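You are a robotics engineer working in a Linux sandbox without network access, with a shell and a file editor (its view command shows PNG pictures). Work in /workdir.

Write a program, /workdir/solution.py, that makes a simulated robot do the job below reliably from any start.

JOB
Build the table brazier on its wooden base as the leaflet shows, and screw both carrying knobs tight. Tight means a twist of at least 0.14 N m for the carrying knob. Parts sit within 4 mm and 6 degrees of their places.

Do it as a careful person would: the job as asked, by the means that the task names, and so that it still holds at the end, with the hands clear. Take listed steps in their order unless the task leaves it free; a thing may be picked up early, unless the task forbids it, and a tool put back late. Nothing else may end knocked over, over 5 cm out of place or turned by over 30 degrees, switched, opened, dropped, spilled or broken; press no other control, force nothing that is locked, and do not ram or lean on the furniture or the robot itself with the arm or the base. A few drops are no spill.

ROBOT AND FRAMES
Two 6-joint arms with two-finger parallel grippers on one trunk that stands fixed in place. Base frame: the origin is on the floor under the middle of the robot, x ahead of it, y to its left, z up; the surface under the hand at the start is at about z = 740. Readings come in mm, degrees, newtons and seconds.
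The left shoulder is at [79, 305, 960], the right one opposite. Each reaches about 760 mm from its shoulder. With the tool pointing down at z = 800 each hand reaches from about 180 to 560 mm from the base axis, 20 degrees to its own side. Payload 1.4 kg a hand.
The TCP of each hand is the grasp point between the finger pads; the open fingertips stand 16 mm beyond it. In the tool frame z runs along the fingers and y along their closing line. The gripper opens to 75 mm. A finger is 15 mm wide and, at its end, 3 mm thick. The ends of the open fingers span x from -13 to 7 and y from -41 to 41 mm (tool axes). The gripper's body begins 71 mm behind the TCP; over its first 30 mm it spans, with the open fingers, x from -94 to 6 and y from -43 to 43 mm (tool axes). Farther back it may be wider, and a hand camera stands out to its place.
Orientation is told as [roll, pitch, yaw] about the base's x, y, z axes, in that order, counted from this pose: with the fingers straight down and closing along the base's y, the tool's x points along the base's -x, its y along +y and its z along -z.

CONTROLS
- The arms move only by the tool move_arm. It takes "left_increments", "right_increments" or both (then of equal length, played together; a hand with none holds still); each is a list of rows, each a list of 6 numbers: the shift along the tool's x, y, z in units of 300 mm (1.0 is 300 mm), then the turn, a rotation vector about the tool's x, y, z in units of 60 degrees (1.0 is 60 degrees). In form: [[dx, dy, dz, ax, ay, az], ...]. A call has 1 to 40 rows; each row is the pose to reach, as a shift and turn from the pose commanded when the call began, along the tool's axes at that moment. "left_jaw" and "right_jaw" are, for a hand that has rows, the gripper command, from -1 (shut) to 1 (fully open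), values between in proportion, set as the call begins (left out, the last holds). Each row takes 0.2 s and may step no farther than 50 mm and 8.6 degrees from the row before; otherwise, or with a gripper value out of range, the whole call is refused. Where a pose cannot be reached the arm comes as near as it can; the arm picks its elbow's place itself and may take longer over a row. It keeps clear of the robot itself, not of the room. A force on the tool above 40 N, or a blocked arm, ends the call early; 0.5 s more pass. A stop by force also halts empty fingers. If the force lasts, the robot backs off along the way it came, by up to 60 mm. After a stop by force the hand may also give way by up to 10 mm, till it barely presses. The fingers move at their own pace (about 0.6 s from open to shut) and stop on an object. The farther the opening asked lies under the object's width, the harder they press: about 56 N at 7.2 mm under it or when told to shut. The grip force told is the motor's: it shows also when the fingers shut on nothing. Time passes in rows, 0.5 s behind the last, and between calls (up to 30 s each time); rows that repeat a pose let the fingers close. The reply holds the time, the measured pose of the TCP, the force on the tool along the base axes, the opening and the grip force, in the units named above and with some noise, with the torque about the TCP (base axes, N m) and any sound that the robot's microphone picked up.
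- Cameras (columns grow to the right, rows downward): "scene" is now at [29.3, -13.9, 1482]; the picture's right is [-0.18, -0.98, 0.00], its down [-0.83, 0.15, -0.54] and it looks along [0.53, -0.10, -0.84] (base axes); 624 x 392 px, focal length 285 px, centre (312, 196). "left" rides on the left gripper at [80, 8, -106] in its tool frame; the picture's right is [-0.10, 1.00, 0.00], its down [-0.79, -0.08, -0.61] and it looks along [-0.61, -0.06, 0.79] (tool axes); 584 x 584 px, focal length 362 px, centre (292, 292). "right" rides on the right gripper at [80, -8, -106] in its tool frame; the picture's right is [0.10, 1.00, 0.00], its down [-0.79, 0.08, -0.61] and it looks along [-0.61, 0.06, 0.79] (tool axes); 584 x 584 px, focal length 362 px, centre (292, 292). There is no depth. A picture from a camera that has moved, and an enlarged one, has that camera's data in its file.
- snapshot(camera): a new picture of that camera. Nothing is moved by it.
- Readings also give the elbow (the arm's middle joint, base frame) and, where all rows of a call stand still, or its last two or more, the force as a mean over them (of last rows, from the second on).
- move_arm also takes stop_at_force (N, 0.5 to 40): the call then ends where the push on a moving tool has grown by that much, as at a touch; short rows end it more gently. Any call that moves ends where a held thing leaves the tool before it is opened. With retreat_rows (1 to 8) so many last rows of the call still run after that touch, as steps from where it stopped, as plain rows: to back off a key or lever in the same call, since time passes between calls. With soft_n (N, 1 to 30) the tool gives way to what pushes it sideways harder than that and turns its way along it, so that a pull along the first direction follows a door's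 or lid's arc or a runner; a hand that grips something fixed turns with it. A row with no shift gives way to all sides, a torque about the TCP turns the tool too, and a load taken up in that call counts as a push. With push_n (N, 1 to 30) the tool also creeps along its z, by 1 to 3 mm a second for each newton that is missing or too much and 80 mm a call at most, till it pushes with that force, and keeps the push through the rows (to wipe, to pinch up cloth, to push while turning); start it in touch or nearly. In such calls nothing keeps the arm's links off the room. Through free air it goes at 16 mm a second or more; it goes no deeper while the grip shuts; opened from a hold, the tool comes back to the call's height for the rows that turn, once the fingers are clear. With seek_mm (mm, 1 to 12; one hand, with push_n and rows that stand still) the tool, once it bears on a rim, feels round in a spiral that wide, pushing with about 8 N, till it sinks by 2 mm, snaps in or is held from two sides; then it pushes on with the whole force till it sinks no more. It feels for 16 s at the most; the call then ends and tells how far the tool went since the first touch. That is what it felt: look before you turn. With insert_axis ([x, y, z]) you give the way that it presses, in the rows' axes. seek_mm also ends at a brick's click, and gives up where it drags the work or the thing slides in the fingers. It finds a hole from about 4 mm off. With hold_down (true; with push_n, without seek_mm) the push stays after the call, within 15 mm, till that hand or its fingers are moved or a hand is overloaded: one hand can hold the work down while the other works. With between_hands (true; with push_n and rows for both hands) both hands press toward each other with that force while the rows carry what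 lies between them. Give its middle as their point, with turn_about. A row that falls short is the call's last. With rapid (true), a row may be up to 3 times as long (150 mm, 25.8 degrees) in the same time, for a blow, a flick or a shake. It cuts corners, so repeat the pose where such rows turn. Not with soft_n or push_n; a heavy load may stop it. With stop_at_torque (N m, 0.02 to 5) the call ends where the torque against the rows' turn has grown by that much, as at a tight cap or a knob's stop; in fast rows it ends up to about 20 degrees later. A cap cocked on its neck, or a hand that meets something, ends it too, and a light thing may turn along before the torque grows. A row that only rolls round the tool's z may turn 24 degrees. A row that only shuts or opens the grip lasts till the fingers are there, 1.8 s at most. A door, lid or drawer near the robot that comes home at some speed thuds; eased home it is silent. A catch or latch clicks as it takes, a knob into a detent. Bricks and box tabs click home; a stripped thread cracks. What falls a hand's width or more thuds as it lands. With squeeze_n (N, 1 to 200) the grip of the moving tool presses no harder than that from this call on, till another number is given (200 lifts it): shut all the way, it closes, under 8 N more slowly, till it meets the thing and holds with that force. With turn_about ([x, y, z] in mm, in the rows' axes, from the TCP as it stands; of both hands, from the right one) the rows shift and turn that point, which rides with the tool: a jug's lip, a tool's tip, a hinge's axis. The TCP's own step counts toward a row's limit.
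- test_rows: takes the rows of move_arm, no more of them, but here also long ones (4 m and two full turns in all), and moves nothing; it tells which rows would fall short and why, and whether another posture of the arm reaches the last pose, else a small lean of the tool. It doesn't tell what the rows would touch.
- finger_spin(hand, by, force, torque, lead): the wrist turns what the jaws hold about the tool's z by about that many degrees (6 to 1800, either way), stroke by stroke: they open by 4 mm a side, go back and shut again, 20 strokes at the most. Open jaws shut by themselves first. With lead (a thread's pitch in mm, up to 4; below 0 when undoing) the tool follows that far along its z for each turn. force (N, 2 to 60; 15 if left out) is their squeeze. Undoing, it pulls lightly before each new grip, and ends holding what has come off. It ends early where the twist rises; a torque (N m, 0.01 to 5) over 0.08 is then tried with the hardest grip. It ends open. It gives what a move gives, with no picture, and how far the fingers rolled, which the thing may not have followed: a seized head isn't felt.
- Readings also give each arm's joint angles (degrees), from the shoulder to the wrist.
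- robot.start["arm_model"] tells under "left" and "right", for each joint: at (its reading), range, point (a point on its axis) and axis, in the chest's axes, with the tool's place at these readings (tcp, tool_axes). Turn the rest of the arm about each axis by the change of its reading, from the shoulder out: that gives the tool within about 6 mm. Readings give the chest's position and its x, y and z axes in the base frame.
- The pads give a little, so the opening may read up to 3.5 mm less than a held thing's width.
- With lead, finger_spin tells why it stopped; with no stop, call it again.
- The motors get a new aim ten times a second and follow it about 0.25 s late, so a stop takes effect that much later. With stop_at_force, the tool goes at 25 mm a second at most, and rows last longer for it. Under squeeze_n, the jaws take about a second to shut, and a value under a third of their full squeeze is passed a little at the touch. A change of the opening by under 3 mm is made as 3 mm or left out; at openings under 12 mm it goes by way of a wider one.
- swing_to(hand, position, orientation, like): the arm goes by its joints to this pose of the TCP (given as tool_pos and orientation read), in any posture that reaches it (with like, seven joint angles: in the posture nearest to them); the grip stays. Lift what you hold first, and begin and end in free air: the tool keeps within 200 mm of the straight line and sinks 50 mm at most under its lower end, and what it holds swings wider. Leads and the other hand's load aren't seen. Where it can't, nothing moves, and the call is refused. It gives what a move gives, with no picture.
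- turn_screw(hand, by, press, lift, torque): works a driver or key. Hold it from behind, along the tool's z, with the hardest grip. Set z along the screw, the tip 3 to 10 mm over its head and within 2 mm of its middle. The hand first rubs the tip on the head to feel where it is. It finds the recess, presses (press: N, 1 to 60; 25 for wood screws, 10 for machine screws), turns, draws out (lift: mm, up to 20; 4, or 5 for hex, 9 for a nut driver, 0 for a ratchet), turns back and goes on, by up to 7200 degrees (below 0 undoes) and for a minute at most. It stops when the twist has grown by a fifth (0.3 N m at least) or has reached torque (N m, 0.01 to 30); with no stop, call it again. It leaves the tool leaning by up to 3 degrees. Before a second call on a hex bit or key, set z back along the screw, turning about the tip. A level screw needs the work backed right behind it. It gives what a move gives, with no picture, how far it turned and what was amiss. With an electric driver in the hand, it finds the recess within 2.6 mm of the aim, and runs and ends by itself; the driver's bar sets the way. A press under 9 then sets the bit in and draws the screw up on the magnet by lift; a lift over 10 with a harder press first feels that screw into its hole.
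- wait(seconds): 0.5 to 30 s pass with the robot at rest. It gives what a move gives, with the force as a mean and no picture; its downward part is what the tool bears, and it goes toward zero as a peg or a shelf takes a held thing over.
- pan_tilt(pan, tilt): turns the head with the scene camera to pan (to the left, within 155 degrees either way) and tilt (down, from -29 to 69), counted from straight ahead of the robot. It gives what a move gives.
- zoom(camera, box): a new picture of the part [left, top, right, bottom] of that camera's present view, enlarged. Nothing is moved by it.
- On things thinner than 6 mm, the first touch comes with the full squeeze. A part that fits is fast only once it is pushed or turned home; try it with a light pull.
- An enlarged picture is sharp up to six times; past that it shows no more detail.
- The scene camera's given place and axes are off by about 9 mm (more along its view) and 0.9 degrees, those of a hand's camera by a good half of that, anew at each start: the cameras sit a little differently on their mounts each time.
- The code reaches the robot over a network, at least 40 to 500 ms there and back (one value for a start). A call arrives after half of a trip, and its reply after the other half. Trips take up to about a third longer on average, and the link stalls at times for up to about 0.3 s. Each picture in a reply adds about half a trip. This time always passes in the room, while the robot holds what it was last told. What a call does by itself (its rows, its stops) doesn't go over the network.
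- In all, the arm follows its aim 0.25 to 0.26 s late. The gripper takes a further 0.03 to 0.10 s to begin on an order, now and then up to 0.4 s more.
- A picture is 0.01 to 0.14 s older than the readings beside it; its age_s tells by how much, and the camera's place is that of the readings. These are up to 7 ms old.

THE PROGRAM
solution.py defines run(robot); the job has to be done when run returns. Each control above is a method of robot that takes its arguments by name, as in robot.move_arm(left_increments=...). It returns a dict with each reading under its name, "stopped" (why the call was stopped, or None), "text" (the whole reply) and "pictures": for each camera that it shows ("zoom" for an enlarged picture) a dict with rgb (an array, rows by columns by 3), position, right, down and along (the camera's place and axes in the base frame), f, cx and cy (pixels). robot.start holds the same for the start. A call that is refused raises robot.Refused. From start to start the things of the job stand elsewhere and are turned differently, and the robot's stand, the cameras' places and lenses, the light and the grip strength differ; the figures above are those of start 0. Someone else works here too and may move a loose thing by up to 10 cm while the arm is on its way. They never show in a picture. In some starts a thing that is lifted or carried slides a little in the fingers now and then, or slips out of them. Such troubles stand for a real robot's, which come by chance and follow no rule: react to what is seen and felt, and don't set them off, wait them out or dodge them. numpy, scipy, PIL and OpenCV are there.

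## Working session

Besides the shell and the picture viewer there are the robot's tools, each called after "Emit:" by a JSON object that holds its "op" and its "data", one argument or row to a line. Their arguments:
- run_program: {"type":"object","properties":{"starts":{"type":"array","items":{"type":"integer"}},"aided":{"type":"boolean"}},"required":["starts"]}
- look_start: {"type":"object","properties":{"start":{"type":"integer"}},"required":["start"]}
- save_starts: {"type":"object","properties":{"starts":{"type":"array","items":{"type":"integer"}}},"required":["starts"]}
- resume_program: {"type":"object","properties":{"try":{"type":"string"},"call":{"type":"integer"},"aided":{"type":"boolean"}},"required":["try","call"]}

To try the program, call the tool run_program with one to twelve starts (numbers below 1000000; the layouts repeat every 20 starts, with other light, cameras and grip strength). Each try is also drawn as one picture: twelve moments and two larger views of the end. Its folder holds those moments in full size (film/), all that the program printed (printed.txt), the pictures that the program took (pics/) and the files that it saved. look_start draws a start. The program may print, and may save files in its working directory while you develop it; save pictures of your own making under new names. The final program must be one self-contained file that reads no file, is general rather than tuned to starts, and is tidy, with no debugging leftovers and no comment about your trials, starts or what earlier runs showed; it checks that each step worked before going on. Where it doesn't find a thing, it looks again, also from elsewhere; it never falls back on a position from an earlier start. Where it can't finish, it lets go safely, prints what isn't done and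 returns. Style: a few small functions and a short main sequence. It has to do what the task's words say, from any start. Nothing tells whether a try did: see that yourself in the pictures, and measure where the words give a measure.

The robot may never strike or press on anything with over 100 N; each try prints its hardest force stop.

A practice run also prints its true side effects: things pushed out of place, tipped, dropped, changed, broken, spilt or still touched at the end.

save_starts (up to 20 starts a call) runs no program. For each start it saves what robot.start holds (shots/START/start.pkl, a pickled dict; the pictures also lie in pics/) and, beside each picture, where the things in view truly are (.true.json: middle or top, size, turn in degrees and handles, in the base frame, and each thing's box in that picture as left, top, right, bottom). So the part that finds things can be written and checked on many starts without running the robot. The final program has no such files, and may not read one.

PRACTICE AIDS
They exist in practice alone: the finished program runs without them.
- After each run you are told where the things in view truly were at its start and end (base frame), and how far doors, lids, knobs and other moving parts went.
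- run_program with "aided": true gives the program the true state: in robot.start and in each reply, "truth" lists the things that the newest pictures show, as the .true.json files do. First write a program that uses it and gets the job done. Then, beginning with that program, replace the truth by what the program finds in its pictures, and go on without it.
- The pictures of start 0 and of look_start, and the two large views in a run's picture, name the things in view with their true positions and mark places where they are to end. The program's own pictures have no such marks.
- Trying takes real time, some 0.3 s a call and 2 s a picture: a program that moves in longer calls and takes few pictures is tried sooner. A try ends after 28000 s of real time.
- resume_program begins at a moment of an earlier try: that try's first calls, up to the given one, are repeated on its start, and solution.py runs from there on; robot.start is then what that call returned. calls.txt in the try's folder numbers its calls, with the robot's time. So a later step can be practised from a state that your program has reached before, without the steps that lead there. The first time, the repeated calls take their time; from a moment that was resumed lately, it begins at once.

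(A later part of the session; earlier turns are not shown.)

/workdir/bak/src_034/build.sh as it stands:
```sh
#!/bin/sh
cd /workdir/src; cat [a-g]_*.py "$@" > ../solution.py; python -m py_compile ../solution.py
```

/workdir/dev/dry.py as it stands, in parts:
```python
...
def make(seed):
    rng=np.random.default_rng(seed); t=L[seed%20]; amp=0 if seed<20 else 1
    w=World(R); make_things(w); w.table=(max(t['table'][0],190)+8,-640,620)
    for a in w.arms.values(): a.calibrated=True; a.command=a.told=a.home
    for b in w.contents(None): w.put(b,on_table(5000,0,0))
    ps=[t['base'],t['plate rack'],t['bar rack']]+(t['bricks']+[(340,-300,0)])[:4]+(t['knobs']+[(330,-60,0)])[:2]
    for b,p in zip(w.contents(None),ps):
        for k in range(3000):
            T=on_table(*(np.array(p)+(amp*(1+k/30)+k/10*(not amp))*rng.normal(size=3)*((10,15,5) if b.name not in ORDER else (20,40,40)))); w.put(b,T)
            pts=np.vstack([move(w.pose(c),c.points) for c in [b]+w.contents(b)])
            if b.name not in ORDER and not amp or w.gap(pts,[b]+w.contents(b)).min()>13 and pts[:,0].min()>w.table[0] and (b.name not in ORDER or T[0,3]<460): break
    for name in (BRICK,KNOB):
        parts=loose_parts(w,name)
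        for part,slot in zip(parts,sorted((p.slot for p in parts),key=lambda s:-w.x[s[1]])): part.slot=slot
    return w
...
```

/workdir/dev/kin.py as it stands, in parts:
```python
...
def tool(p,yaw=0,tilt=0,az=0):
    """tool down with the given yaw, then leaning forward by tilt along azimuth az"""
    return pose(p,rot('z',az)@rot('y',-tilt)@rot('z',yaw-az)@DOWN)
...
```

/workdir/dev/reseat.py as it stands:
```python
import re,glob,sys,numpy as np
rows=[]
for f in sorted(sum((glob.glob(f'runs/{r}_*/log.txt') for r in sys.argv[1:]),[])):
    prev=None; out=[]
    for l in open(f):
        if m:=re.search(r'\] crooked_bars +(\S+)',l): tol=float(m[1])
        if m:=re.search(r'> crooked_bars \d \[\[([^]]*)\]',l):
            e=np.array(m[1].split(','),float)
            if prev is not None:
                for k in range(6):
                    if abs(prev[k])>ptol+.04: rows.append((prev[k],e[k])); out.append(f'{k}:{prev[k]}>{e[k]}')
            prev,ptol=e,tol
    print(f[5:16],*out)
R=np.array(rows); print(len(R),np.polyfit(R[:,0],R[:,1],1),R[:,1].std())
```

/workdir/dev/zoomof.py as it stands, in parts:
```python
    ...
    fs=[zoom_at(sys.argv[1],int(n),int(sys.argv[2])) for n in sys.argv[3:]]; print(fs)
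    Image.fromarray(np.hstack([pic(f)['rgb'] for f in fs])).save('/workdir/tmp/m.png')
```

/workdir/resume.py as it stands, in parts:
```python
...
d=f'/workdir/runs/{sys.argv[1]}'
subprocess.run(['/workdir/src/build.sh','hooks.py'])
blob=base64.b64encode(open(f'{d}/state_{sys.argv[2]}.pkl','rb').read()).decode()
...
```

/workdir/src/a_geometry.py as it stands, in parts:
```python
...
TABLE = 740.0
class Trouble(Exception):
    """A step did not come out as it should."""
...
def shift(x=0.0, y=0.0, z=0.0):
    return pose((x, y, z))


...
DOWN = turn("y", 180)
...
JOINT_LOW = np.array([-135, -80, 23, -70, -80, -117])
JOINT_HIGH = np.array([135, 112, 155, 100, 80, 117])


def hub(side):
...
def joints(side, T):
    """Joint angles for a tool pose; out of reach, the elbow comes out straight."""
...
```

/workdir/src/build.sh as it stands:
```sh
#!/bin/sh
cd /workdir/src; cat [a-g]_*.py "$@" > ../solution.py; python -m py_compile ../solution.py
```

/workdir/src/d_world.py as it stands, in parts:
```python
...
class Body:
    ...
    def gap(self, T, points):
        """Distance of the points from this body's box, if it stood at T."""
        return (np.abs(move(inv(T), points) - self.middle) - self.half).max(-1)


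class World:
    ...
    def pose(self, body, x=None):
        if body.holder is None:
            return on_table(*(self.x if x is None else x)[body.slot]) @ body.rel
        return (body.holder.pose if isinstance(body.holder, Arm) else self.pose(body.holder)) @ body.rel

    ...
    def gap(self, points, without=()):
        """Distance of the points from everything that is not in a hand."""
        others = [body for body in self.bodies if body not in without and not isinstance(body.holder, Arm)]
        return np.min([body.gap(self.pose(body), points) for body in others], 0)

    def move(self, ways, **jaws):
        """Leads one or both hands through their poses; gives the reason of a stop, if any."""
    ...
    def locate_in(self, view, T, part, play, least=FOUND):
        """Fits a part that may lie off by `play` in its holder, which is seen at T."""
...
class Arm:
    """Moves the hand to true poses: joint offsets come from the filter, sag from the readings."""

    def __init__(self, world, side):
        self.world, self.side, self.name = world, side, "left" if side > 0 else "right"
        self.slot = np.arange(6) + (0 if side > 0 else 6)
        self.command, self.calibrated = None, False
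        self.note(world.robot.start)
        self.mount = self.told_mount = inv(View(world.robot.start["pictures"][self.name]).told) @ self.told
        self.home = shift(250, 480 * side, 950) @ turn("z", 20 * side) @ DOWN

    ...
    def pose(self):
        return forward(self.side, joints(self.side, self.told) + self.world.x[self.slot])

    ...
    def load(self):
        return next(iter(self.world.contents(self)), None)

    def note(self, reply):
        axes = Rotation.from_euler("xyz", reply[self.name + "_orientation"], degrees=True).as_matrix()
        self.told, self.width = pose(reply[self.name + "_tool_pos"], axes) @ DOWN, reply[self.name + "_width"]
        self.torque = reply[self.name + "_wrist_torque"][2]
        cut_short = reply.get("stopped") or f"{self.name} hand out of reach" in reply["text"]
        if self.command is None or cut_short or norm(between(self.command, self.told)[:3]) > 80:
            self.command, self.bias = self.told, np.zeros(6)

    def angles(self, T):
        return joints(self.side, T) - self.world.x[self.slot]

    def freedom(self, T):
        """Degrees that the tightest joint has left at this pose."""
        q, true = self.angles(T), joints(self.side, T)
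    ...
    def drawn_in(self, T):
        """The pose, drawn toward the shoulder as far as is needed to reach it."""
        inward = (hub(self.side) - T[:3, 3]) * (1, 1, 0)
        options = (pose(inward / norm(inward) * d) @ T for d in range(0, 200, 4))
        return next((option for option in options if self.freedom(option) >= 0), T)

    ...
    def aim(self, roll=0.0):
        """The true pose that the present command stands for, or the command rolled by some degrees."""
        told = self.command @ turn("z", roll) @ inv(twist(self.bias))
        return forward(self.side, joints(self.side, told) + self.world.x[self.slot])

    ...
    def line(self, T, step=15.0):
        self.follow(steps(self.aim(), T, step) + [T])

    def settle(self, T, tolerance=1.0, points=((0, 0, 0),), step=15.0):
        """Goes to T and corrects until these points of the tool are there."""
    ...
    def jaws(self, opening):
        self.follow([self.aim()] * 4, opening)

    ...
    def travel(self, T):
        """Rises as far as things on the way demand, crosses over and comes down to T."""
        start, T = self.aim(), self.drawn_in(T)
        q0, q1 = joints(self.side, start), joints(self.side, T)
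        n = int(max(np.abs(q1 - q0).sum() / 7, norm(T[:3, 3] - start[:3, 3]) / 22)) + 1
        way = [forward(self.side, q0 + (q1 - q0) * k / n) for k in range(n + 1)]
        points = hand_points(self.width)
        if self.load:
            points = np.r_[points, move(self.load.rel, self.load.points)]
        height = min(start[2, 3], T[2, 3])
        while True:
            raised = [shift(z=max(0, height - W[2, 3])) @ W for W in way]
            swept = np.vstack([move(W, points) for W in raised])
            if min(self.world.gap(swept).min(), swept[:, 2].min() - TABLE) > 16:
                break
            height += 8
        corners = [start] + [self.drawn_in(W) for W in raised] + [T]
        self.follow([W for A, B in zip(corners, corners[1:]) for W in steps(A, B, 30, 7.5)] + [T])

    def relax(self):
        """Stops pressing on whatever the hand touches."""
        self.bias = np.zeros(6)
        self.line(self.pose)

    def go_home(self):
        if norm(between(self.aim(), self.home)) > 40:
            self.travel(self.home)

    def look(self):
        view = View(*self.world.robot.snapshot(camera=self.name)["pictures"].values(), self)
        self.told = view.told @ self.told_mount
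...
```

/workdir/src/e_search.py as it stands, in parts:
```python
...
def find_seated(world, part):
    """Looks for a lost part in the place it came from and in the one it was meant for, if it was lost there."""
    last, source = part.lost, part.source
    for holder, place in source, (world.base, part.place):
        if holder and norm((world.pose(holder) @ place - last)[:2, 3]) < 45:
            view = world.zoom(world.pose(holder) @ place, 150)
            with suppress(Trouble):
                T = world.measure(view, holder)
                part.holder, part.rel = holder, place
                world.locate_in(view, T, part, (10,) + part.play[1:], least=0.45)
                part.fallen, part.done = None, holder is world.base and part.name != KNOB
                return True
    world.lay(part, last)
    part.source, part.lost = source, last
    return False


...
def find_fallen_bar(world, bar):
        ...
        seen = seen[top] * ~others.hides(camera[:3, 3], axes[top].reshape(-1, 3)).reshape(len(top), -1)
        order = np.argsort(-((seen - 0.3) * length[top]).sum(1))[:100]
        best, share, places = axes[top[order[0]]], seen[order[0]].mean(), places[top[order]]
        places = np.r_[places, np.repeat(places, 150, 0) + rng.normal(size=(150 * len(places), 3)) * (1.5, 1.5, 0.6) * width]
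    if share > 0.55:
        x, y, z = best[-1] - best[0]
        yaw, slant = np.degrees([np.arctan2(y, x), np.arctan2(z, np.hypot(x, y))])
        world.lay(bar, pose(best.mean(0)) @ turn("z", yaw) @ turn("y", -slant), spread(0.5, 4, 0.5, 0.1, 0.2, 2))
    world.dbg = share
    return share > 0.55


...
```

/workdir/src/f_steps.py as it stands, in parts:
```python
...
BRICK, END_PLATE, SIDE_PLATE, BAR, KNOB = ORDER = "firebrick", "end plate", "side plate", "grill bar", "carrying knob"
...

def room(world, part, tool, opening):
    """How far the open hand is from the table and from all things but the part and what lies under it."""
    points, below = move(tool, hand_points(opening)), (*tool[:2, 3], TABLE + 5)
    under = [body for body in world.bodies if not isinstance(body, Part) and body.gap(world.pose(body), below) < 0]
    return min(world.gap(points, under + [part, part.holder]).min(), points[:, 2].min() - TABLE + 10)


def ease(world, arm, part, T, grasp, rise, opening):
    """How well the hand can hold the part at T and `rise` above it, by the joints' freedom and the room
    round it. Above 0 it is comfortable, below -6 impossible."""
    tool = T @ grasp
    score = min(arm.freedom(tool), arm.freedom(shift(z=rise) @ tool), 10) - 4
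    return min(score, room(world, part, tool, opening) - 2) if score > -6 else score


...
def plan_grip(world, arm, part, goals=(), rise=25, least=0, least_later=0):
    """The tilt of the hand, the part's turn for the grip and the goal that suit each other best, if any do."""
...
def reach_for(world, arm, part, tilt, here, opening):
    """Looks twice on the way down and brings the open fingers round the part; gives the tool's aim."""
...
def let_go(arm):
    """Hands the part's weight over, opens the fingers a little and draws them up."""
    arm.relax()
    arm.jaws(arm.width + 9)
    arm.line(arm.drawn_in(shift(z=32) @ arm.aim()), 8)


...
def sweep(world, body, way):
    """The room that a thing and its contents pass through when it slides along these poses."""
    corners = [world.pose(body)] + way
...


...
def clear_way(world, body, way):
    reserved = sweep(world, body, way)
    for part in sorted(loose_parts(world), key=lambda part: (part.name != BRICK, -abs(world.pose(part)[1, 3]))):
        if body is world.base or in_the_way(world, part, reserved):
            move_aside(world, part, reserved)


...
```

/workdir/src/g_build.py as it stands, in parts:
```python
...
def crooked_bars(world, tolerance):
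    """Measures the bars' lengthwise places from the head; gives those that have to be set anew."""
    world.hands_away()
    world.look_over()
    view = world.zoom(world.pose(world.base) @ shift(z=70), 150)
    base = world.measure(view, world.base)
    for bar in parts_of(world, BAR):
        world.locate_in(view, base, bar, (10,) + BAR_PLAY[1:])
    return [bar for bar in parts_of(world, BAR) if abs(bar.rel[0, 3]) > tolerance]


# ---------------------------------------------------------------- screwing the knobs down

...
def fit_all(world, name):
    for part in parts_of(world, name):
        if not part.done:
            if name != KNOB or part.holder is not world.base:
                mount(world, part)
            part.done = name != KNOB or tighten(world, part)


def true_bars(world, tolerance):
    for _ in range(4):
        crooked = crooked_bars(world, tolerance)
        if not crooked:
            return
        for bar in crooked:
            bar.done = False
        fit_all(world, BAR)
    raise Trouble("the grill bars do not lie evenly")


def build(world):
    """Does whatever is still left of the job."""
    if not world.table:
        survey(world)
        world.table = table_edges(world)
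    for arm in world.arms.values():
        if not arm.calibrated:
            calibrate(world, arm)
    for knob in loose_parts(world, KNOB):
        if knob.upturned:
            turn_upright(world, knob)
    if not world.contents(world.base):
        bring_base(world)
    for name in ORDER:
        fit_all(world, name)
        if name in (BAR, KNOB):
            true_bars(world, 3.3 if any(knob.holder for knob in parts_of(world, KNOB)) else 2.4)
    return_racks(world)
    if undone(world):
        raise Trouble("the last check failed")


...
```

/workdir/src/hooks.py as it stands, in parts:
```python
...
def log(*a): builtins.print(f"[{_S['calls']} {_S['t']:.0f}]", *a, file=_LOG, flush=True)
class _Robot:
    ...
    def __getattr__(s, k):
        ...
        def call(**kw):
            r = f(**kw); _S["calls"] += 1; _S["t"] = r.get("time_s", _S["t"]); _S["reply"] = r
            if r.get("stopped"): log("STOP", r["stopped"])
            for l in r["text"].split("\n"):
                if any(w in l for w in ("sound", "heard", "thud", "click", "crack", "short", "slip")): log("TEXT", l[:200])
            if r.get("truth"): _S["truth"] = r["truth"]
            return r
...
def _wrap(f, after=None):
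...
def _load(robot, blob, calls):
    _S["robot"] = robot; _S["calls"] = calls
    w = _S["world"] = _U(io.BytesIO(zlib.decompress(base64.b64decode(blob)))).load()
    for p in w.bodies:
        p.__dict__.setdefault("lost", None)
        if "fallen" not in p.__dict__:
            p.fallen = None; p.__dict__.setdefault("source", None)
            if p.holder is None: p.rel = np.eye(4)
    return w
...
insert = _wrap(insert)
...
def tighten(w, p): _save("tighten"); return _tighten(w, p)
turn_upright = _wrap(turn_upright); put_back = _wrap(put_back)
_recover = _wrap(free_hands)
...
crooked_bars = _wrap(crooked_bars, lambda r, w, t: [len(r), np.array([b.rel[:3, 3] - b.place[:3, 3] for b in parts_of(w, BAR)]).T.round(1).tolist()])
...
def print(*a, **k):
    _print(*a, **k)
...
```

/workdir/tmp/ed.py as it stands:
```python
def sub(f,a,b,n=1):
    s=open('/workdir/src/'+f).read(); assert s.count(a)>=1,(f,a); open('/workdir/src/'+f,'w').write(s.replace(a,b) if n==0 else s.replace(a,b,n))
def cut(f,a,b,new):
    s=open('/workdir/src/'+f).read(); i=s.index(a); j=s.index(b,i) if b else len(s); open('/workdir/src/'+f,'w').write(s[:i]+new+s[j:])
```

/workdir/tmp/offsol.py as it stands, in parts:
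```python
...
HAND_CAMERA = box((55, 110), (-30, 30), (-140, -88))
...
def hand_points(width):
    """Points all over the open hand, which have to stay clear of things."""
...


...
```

```bash
cd /workdir; sed -i 's/prev=None; out=\[\]/prev=None; out=[]; tol=2.4/' dev/reseat.py; python dev/reseat.py 022 034; awk '/\[679 1128\]   -> crooked/{f=1} f{print} /\[772 1264\]   -> crooked/{exit}' runs/034_start52/log.txt | sed -E 's/ sd \[[^]]*\]//; s/ +/ /g; s/\[ /[/g' | cut -c1-140 | head -48
```

```text
022_start52
022_start53
022_start54 5:4.5>0.9 4:2.5>3.1 4:3.1>-0.4
022_start55 1:3.3>0.2 2:2.6>-2.8 2:-2.8>-1.5
022_start56
022_start57
022_start58 4:2.6>-4.5 4:-4.5>-4.8 4:-4.8>-3.2 4:-3.2>-1.9
022_start59 1:3.6>-1.3
022_start60 5:-3.5>0.9
022_start61 5:3.5>0.5
022_start62 4:2.7>0.9 5:3.5>2.3 1:2.6>-0.7 5:2.7>1.2
022_start64 2:2.6>0.9 4:3.3>0.0 5:4.3>1.7 0:2.5>0.2
034_start52 3:-2.5>2.7 4:-2.9>2.1 5:-2.7>1.8 3:2.7>-2.4 4:2.5>0.8 5:2.5>1.2
034_start53 2:2.6>1.9
034_start55 1:2.7>0.6
034_start56 5:3.0>1.4
034_start57 4:3.9>-1.3 5:3.1>0.4
034_start63
034_start65
034_start66 4:2.6>1.2 5:2.6>1.9
034_start67 3:-3.8>-4.5 3:-4.5>2.2
034_start68 2:3.0>-0.9 4:3.9>1.6 5:2.8>1.2
034_start69 4:2.6>0.3 5:2.5>1.3
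034_start70 1:2.6>-1.8 3:2.5>-1.3 4:3.1>-2.9 5:3.7>0.2 4:-2.9>1.4
46 [ 0.13104324 -0.17262139] 1.9503962081126076
[679 1128] -> crooked_bars 3 [[-0.7, -0.1, 0.4, -2.5, -2.9, -2.7], [0.1, -0.6, 0.5, 0.1, 0.4, -0.0], [0.0, -0.2, -0.1, -0.1, -0.1, -0.1]]
[679 1128] CHECKPOINT grill bar 679
[679 1128] mount grill bar
[679 1128] pick right grill bar 0 [0. 0. 0. 0.]
[682 1140] fit 197 n=72 share 0.55 w 2140 d [-1.2 0.4 1.7 -0.5 -0. 0.1] 1.0s
[682 1140] fit 198 n=1 share 0.74 w 144 d [-0.1 0.2 -0.1 -0. 0. -0. ] 0.0s
[685 1146] settle 2 err [0.7 -0.5 -1. 0.1 -0. -0. ] bias [-0.7 0.6 1.9 -0.1 -0. 0. ] q [52. 53. 38. 88. -1. -41.]
[686 1146] fit 199 n=72 share 0.48 w 2018 d [-1.1 -1. 1.5 0. 0.3 -0.3] 0.8s
[691 1152] settle 5 err [-0.9 -0.3 -0.8 0. -0.1 0. ] bias [-2.4 1.8 -4.8 0.1 -0.4 -0.1] q [53. 52. 44. 82. -1. -40.]
[693 1155] settle 1 err [-2.5 -0.4 0.5 -0.1 -0.1 -0.1] bias [-2.4 1.8 -4.8 0.1 -0.4 -0.1] q [53. 52. 38. 89. -1. -40.]
[693 1155] -> pick 9.3 [-1.3 0. -3.4 0. 0.3 0. ]
[693 1155] insert right base [0. -12. 106. 180.]
[695 1157] fit 200 n=1 share 0.75 w 48 d [-0. 0.1 0. -0. -0. 0.1] 0.3s
[695 1157] fit 201 n=71 share 0.48 w 1919 d [0.1 0.5 2.5 -0.1 0.3 -0.3] 0.8s
[700 1162] settle 5 err [0.6 -0.1 -0.5 0. -0.2 -0. ] bias [0. -2.7 -8.9 0.9 -0.8 0.1] q [52. 51. 41. 86. -1. -41.]
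[701 1162] fit 202 n=1 share 0.68 w 49 d [-0. -0.1 -0. -0. 0. 0. ] 0.2s
[701 1162] fit 203 n=71 share 0.51 w 1721 d [1.1 0.4 2.3 -0.2 0.3 -0.4] 0.8s
[705 1167] settle 4 err [0.4 -0.5 -0.5 0.1 -0.1 -0.1] bias [0.7 -1.3 -4.2 0.5 -0.4 0.2] q [52. 51. 42. 85. -1. -41.]
[705 1167] lower right [369. 32. 742. -88.] [0. -12. 106. 180.] 14
[707 1170] -> lower -0.5 [-1.1 0.3 -0.5 -0. -0.2 0.1] aim [0. -11.5]
[712 1176] fit 204 n=72 share 0.48 w 2201 d [0.3 -0.3 1.9 -0.1 0.3 -0.1] 0.8s
[712 1176] fit 205 n=1 share 0.72 w 127 d [0. -0.2 0. 0. 0. 0. ] 0.2s
[712 1176] -> mount [0. -0.2 0. 0. 0. 0. ]
[712 1176] CHECKPOINT grill bar 712
[712 1176] mount grill bar
[712 1176] pick right grill bar 0 [0. 0. 0. 0.]
[715 1181] fit 206 n=72 share 0.51 w 1994 d [-0.7 -1.3 2.5 -0.5 0.2 0.1] 1.0s
[715 1181] fit 207 n=1 share 0.72 w 141 d [-0.2 0.3 -0.1 -0. 0. 0. ] 0.0s
[717 1186] settle 1 err [0.8 -1.1 -1.1 0.2 0.3 -0.1] bias [0. 0. 0. 0. 0. 0.] q [54. 48. 47. 84. -1. -38.]
[718 1186] fit 208 n=72 share 0.48 w 1619 d [-1.2 -0.5 1.8 -0.1 0.3 -0.1] 0.9s
[720 1189] settle 2 err [0.2 -0.7 -1.1 0.1 0.1 -0.1] bias [-0.4 0.5 1.4 -0.1 -0. 0.1] q [55. 48. 51. 79. -1. -38.]
[723 1194] settle 2 err [-0.3 -0.6 4.8 -0.3 0.2 -0. ] bias [0.3 1.5 -2.8 0.1 -0.2 0.1] q [54. 47. 46. 85. -1. -38.]
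[723 1194] -> pick 9.3 [0.4 0. -2.4 0. -0. 0. ]
[723 1194] insert right base [0. -34. 106. 180.]
[725 1195] fit 209 n=1 share 0.71 w 49 d [-0. 0.1 0. 0. -0. 0.1] 0.2s
[725 1195] fit 210 n=71 share 0.47 w 1259 d [0.1 -1.8 2.6 -1.6 1. -0.1] 0.9s
[728 1199] settle 3 err [-0.5 -0.1 -0.5 0.2 -0.2 -0.2] bias [-2.2 -0.4 -8.3 0.4 -1. -0.2] q [53. 47. 48. 83. -3. -39.]
[729 1199] fit 211 n=1 share 0.71 w 50 d [-0. 0. 0. 0. -0. 0.1] 0.3s
[729 1199] fit 212 n=71 share 0.49 w 1406 d [-1.1 -2.4 2.2 -1.7 0.9 -0.2] 0.9s
[734 1205] settle 5 err [0.5 0.6 0.4 -0.1 0. -0.1] bias [-0.1 -0.5 -3.6 0. -0. 0.2] q [53. 48. 49. 82. -3. -39.]
[734 1205] lower right [366. 33. 742. -88.] [0. -34. 106. 180.] 14
[736 1208] -> lower -0.9 [-1.5 0.9 -0.9 0.2 0.1 -0. ] aim [0. -34.5]
[741 1215] fit 213 n=72 share 0.47 w 1801 d [-0.5 -0.6 2.1 -0.2 0.1 -0.1] 1.3s
[741 1215] fit 214 n=1 share 0.72 w 125 d [0. 0.2 -0.1 -0. -0. -0. ] 0.3s
[741 1215] -> mount [0. 0.2 -0.1 -0. -0. -0. ]
[741 1215] CHECKPOINT grill bar 741
[741 1215] mount grill bar
[741 1215] pick right grill bar 0 [0. 0. 0. 0.]
```

```bash
cd /workdir; cat > tmp/e1.py <<'E'
import sys; sys.path.insert(0,'/workdir/tmp')
from ed import *
cut('d_world.py','    def note(self, reply):','    def angles(self','''    def note(self, reply):
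        self.reading = {key: reply[f"{self.name}_{name}"]
                        for key, name in (("position", "tool_pos"), ("orientation", "orientation"), ("like", "joint angles"))}
        axes = Rotation.from_euler("xyz", self.reading["orientation"], degrees=True).as_matrix()
        self.told, self.width = pose(self.reading["position"], axes) @ DOWN, reply[self.name + "_width"]
        self.torque = reply[self.name + "_wrist_torque"][2]
        cut_short = bool(reply.get("stopped")) or f"{self.name} hand out of reach" in reply["text"]
        if self.command is None or cut_short:
            self.command, self.bias = self.told, np.zeros(6)
        q = joints(self.side, self.command)
        self.adrift |= cut_short or norm(self.bias[:2]) > 9 or min(*(q - JOINT_LOW), *(JOINT_HIGH - q)) < -1.5

''')
sub('d_world.py','self.command, self.calibrated = None, False','self.command, self.calibrated, self.adrift = None, False, False')
sub('d_world.py','''    """Moves the hand to true poses: joint offsets come from the filter, sag from the readings."""''',
'''    """Moves the hand to true poses: joint offsets come from the filter, sag (bias) from the readings.
    adrift: rows have fallen short, so that the robot may count the next ones from another pose than `command`."""''')
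sub('d_world.py','''        start, T = self.aim(), self.drawn_in(T)
''','''        if self.adrift:
            self.relax()
        start, T = self.aim(), self.drawn_in(T)
''')
cut('d_world.py','    def relax(self):','    def go_home','''    def relax(self):
        """Stops pressing on whatever the hand touches."""
        self.bias = np.zeros(6)
        if self.adrift:
            with suppress(self.world.robot.Refused):
                reply = self.world.robot.swing_to(hand=self.name, **self.reading)
                self.command, self.adrift = self.told, False
                return self.note(reply)
        self.line(self.pose)

''')
cut('f_steps.py','def room(world','def ease(','''def room(world, part, tool, opening):
    """How far the open hand is from the table, the robot's trunk and all things but the part and what lies under it."""
    points, below = move(tool, hand_points(opening)), (*tool[:2, 3], TABLE + 5)
    under = [body for body in world.bodies if not isinstance(body, Part) and body.gap(world.pose(body), below) < 0]
    trunk = (points[:-len(HAND_CAMERA), ::2] - TRUNK_CORNER).max(1).min()
    return min(world.gap(points, under + [part, part.holder]).min(), points[:, 2].min() - TABLE + 10, trunk)


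''')
sub('a_geometry.py','JOINT_HIGH = np.array([135, 112, 155, 100, 80, 117])\n','JOINT_HIGH = np.array([135, 112, 155, 100, 80, 117])\nTRUNK_CORNER = 175, 890  # the hands have to stay ahead of this x or above this z\n')
sub('f_steps.py','''    reserved = sweep(world, body, way)
''','''    """Takes loose parts out of a slide's way, and out of the gap that it leaves between the base and the robot."""
    reserved = sweep(world, body, way + [shift(x=-45) @ way[-1]] * (body is world.base))
''')
sub('e_search.py','''                world.locate_in(view, T, part, (10,) + part.play[1:], least=0.45)
''','''                world.locate_in(view, T, part, (10, 10 if part.name == KNOB else part.play[1]) + part.play[2:], least=0.45)
''')
sub('e_search.py','    world.dbg = share\n','')
sub('g_build.py','''            if name != KNOB or part.holder is not world.base:
''','''            on_stud = name == KNOB and part.holder is world.base and norm((part.rel - part.place)[:2, 3]) < 6
            if not on_stud:
''')
cut('g_build.py','def true_bars(','def build(','''def true_bars(world, tolerance):
    for _ in range(6):
        crooked = crooked_bars(world, tolerance)
        if not crooked:
            return
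        for bar in crooked:
            centre_bar(world, bar)
    raise Trouble("the grill bars do not lie evenly")


''')
sub('g_build.py','''# ---------------------------------------------------------------- screwing''','''def centre_bar(world, bar):
    """Slides a bar along its notches to the middle."""
    arm, off = world.arms[bar.side], bar.rel[0, 3]
    plan = plan_grip(world, arm, bar, least=-6)
    if not plan:
        raise Trouble(f"a {BAR} is out of reach")
    reach_for(world, arm, bar, *plan[:2], bar.width + 9)
    arm.jaws(0)
    arm.settle(pose(world.pose(world.base)[:3, :3] @ (-off, 0, 1)) @ arm.pose, 0.8)
    let_go(arm)


# ---------------------------------------------------------------- screwing''')
sub('g_build.py','gives those that have to be set anew','gives those that lie off')
sub('hooks.py','''    for p in w.bodies:
''','''    for a in w.arms.values():
        a.__dict__.setdefault("adrift", False); a.note(robot.start)
    for p in w.bodies:
''')
sub('hooks.py','turn_upright = _wrap(turn_upright);','centre_bar = _wrap(centre_bar); turn_upright = _wrap(turn_upright);')
sub('hooks.py','''            if r.get("stopped"): log''','''            if k == "swing_to": log("SWING", kw["hand"], np.subtract(r[kw["hand"] + "_tool_pos"], kw["position"]), r[kw["hand"] + "_wrist_force"])
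            if r.get("stopped"): log''')
E
python tmp/e1.py; src/build.sh hooks.py; python - <<'E'
import pickle
s=pickle.load(open('/workdir/shots/0/start.pkl','rb')); print([k for k in s])
E
cat resume.py; cat dev/stats.py | head -30; python dev/dry.py 0 20
```

```text
['stopped', 'text', 'time_s', 'left_tool_pos', 'left_orientation', 'left_wrist_force', 'left_wrist_torque', 'left_width', 'left_grip_force', 'left_joint angles', 'left_elbow', 'right_tool_pos', 'right_orientation', 'right_wrist_force', 'right_wrist_torque', 'right_width', 'right_grip_force', 'right_joint angles', 'right_elbow', 'chest position', 'chest axes', 'head pan, tilt', 'pictures', 'arm_model']
# usage: resume.py RUNDIR CALL [file_with_RESUME]
import sys,glob,base64,subprocess
d=f'/workdir/runs/{sys.argv[1]}'
subprocess.run(['/workdir/src/build.sh','hooks.py'])
blob=base64.b64encode(open(f'{d}/state_{sys.argv[2]}.pkl','rb').read()).decode()
code=open(sys.argv[3]).read() if len(sys.argv)>3 else 'def RESUME(w): carry_on(w)\n'
open('/workdir/solution.py','a').write(f'\nCALLS={sys.argv[2]}\n'+code+f'\nBLOB="{blob}"\n')
print(d.split('/')[-1],len(blob))
import re,glob,sys,numpy as np
from collections import defaultdict
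for d in sorted(f for r in sys.argv[1:] for f in glob.glob(f'/workdir/runs/{int(r):03d}_start*')):
    out=[];name=''
    for l in open(d+'/log.txt'):
        if m:=re.search(r'\] mount (.*)',l): name=''.join(w[0] for w in m.group(1).split())
        if '] insert' in l: out.append([name])
        if m:=re.search(r'-> lower (\S+)',l): out[-1].append(round(float(m.group(1))))
    print(d.split('/')[-1],' '.join(o[0]+':'+','.join(map(str,o[1:])) for o in out if len(o)!=2))
0 ok moved 5 11s (SLIDE, base, 2, ([390.0, -10.0], -87, 541), [34, 20], 0) (pk, end, -32, 44, 0) (SLIDE, plate rack, 1, [-20.0, 0.0], [10], 1) (stroke, 27)
1 ok moved 3 9s (SLIDE, base, 1, ([360.0, 30.0], -87, 492), [10, 10], 0) (SLIDE, plate rack, 1, [-60.0, 0.0], [10], 1) (SLIDE, plate rack, 1, [60.0, 0.0], [10], 0)
2 ok moved 3 9s (SLIDE, base, 1, ([370.0, 30.0], -92, 496), [10, 20], 0) (stroke, 24)
3 ok moved 4 11s (SLIDE, base, 1, ([360.0, 30.0], -87, 492), [10, 10], 0)
4 ok moved 4 10s (SLIDE, base, 1, ([390.0, 30.0], -92, 511), [20, 28], 0) (SLIDE, plate rack, 1, [-50.0, 0.0], [10], 1) (stroke, 26) (SLIDE, plate rack, 1, [50.0, 0.0], [10], 0)
5 ok moved 3 9s (SLIDE, base, 1, ([370.0, 30.0], -87, 499), [10, 10], 0) (SLIDE, plate rack, 1, [-110.0, -60.0], [20], 3) (SLIDE, plate rack, 1, [110.0, 60.0], [10], 0)
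6 ok moved 2 9s (SLIDE, base, 1, ([370.0, 30.0], -87, 499), [10, 10], 0) (SLIDE, plate rack, 1, [-130.0, -20.0], [20], 3) (SLIDE, plate rack, 1, [130.0, 20.0], [10], 0)
7 ok moved 4 11s (SLIDE, base, 2, ([370.0, 30.0], -87, 499), [20, 10], 0) (SLIDE, plate rack, 2, [-70.0, 60.0], [10], 1) (SLIDE, plate rack, 2, [70.0, -60.0], [10], 0)
8 ok moved 4 10s (SLIDE, base, 1, ([360.0, 30.0], -87, 492), [10, 10], 0)
9 ok moved 3 10s (SLIDE, base, 1, ([370.0, 30.0], -87, 499), [10, 10], 0) (SLIDE, plate rack, 1, [-90.0, 0.0], [10], 2) (SLIDE, plate rack, 1, [90.0, 0.0], [10], 0)
10 ok moved 3 9s (pk, fir, 16, 1, 0) (SLIDE, base, 1, ([360.0, 30.0], -87, 492), [10, 10], 0) (SLIDE, plate rack, 1, [-80.0, 0.0], [10], 2) (SLIDE, plate rack, 1, [80.0, 0.0], [10], 0)
11 ok moved 4 11s (SLIDE, base, 2, ([360.0, 10.0], -92, 501), [20, 10], 0) (SLIDE, plate rack, 1, [-20.0, 0.0], [10], 1) (stroke, 27)
12 ok moved 4 10s (SLIDE, base, 1, ([360.0, 30.0], -87, 492), [10, 10], 0) (SLIDE, plate rack, 1, [-30.0, 0.0], [10], 1) (SLIDE, plate rack, 1, [30.0, -0.0], [10], 0)
13 ok moved 2 9s (SLIDE, base, 1, ([370.0, 30.0], -87, 499), [10, 10], 0) (SLIDE, plate rack, 1, [-80.0, -40.0], [10], 2) (SLIDE, plate rack, 1, [80.0, 40.0], [10], 0)
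14 ok moved 3 10s (SLIDE, base, 1, ([370.0, 30.0], -87, 499), [10, 10], 0) (SLIDE, plate rack, 1, [-80.0, 0.0], [10], 2) (SLIDE, plate rack, 1, [80.0, -0.0], [10], 0)
15 ok moved 3 10s (SLIDE, base, 2, ([340.0, 10.0], -82, 499), [10, 10], 0) (stroke, 22)
16 ok moved 4 10s (SLIDE, base, 1, ([360.0, 30.0], -87, 492), [10, 10], 0) (SLIDE, plate rack, 1, [-30.0, 20.0], [10], 1) (SLIDE, plate rack, 1, [30.0, -20.0], [10], 0)
17 ok moved 4 10s (SLIDE, base, 1, ([370.0, 30.0], -87, 499), [20, 10], 0) (SLIDE, plate rack, 1, [-90.0, 0.0], [10], 2) (SLIDE, plate rack, 1, [90.0, -0.0], [10], 0)
18 ok moved 3 9s (SLIDE, base, 2, ([350.0, 20.0], -87, 493), [10, 10], 0)
19 ok moved 4 10s (SLIDE, base, 1, ([360.0, 30.0], -87, 492), [20, 10], 0) (SLIDE, plate rack, 1, [-120.0, 60.0], [10], 2) (SLIDE, plate rack, 1, [120.0, -60.0], [10], 0)
```

```bash
cd /workdir; python - <<'E'
import sys; sys.path.insert(0,'/workdir/tmp')
from ed import *
sub('d_world.py','''        self.adrift |= cut_short or norm(self.bias[:2]) > 9 or min(*(q - JOINT_LOW), *(JOINT_HIGH - q)) < -1.5
''','''        at_limit = min(*(q - JOINT_LOW), *(JOINT_HIGH - q)) < -1.5
        self.adrift |= cut_short or at_limit or max(norm(self.bias[:2]), self.bias[2]) > 9
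''')
E
src/build.sh hooks.py; nproc; W=100000 python dev/dry.py 20 100 > tmp/dry.txt; grep -c " ok " tmp/dry.txt; grep "FAIL\|hit\|reach\|table\|step" tmp/dry.txt | sed -E 's/\(SLIDE[^)]*\)[^(]*//g' | cut -c1-260
```

```text
2
79
80 FAIL a side plate is out of reach moved 5 6s (hit, left, [pick], firebrick, end plate) (pk, end, -32, 13, 0) 
```

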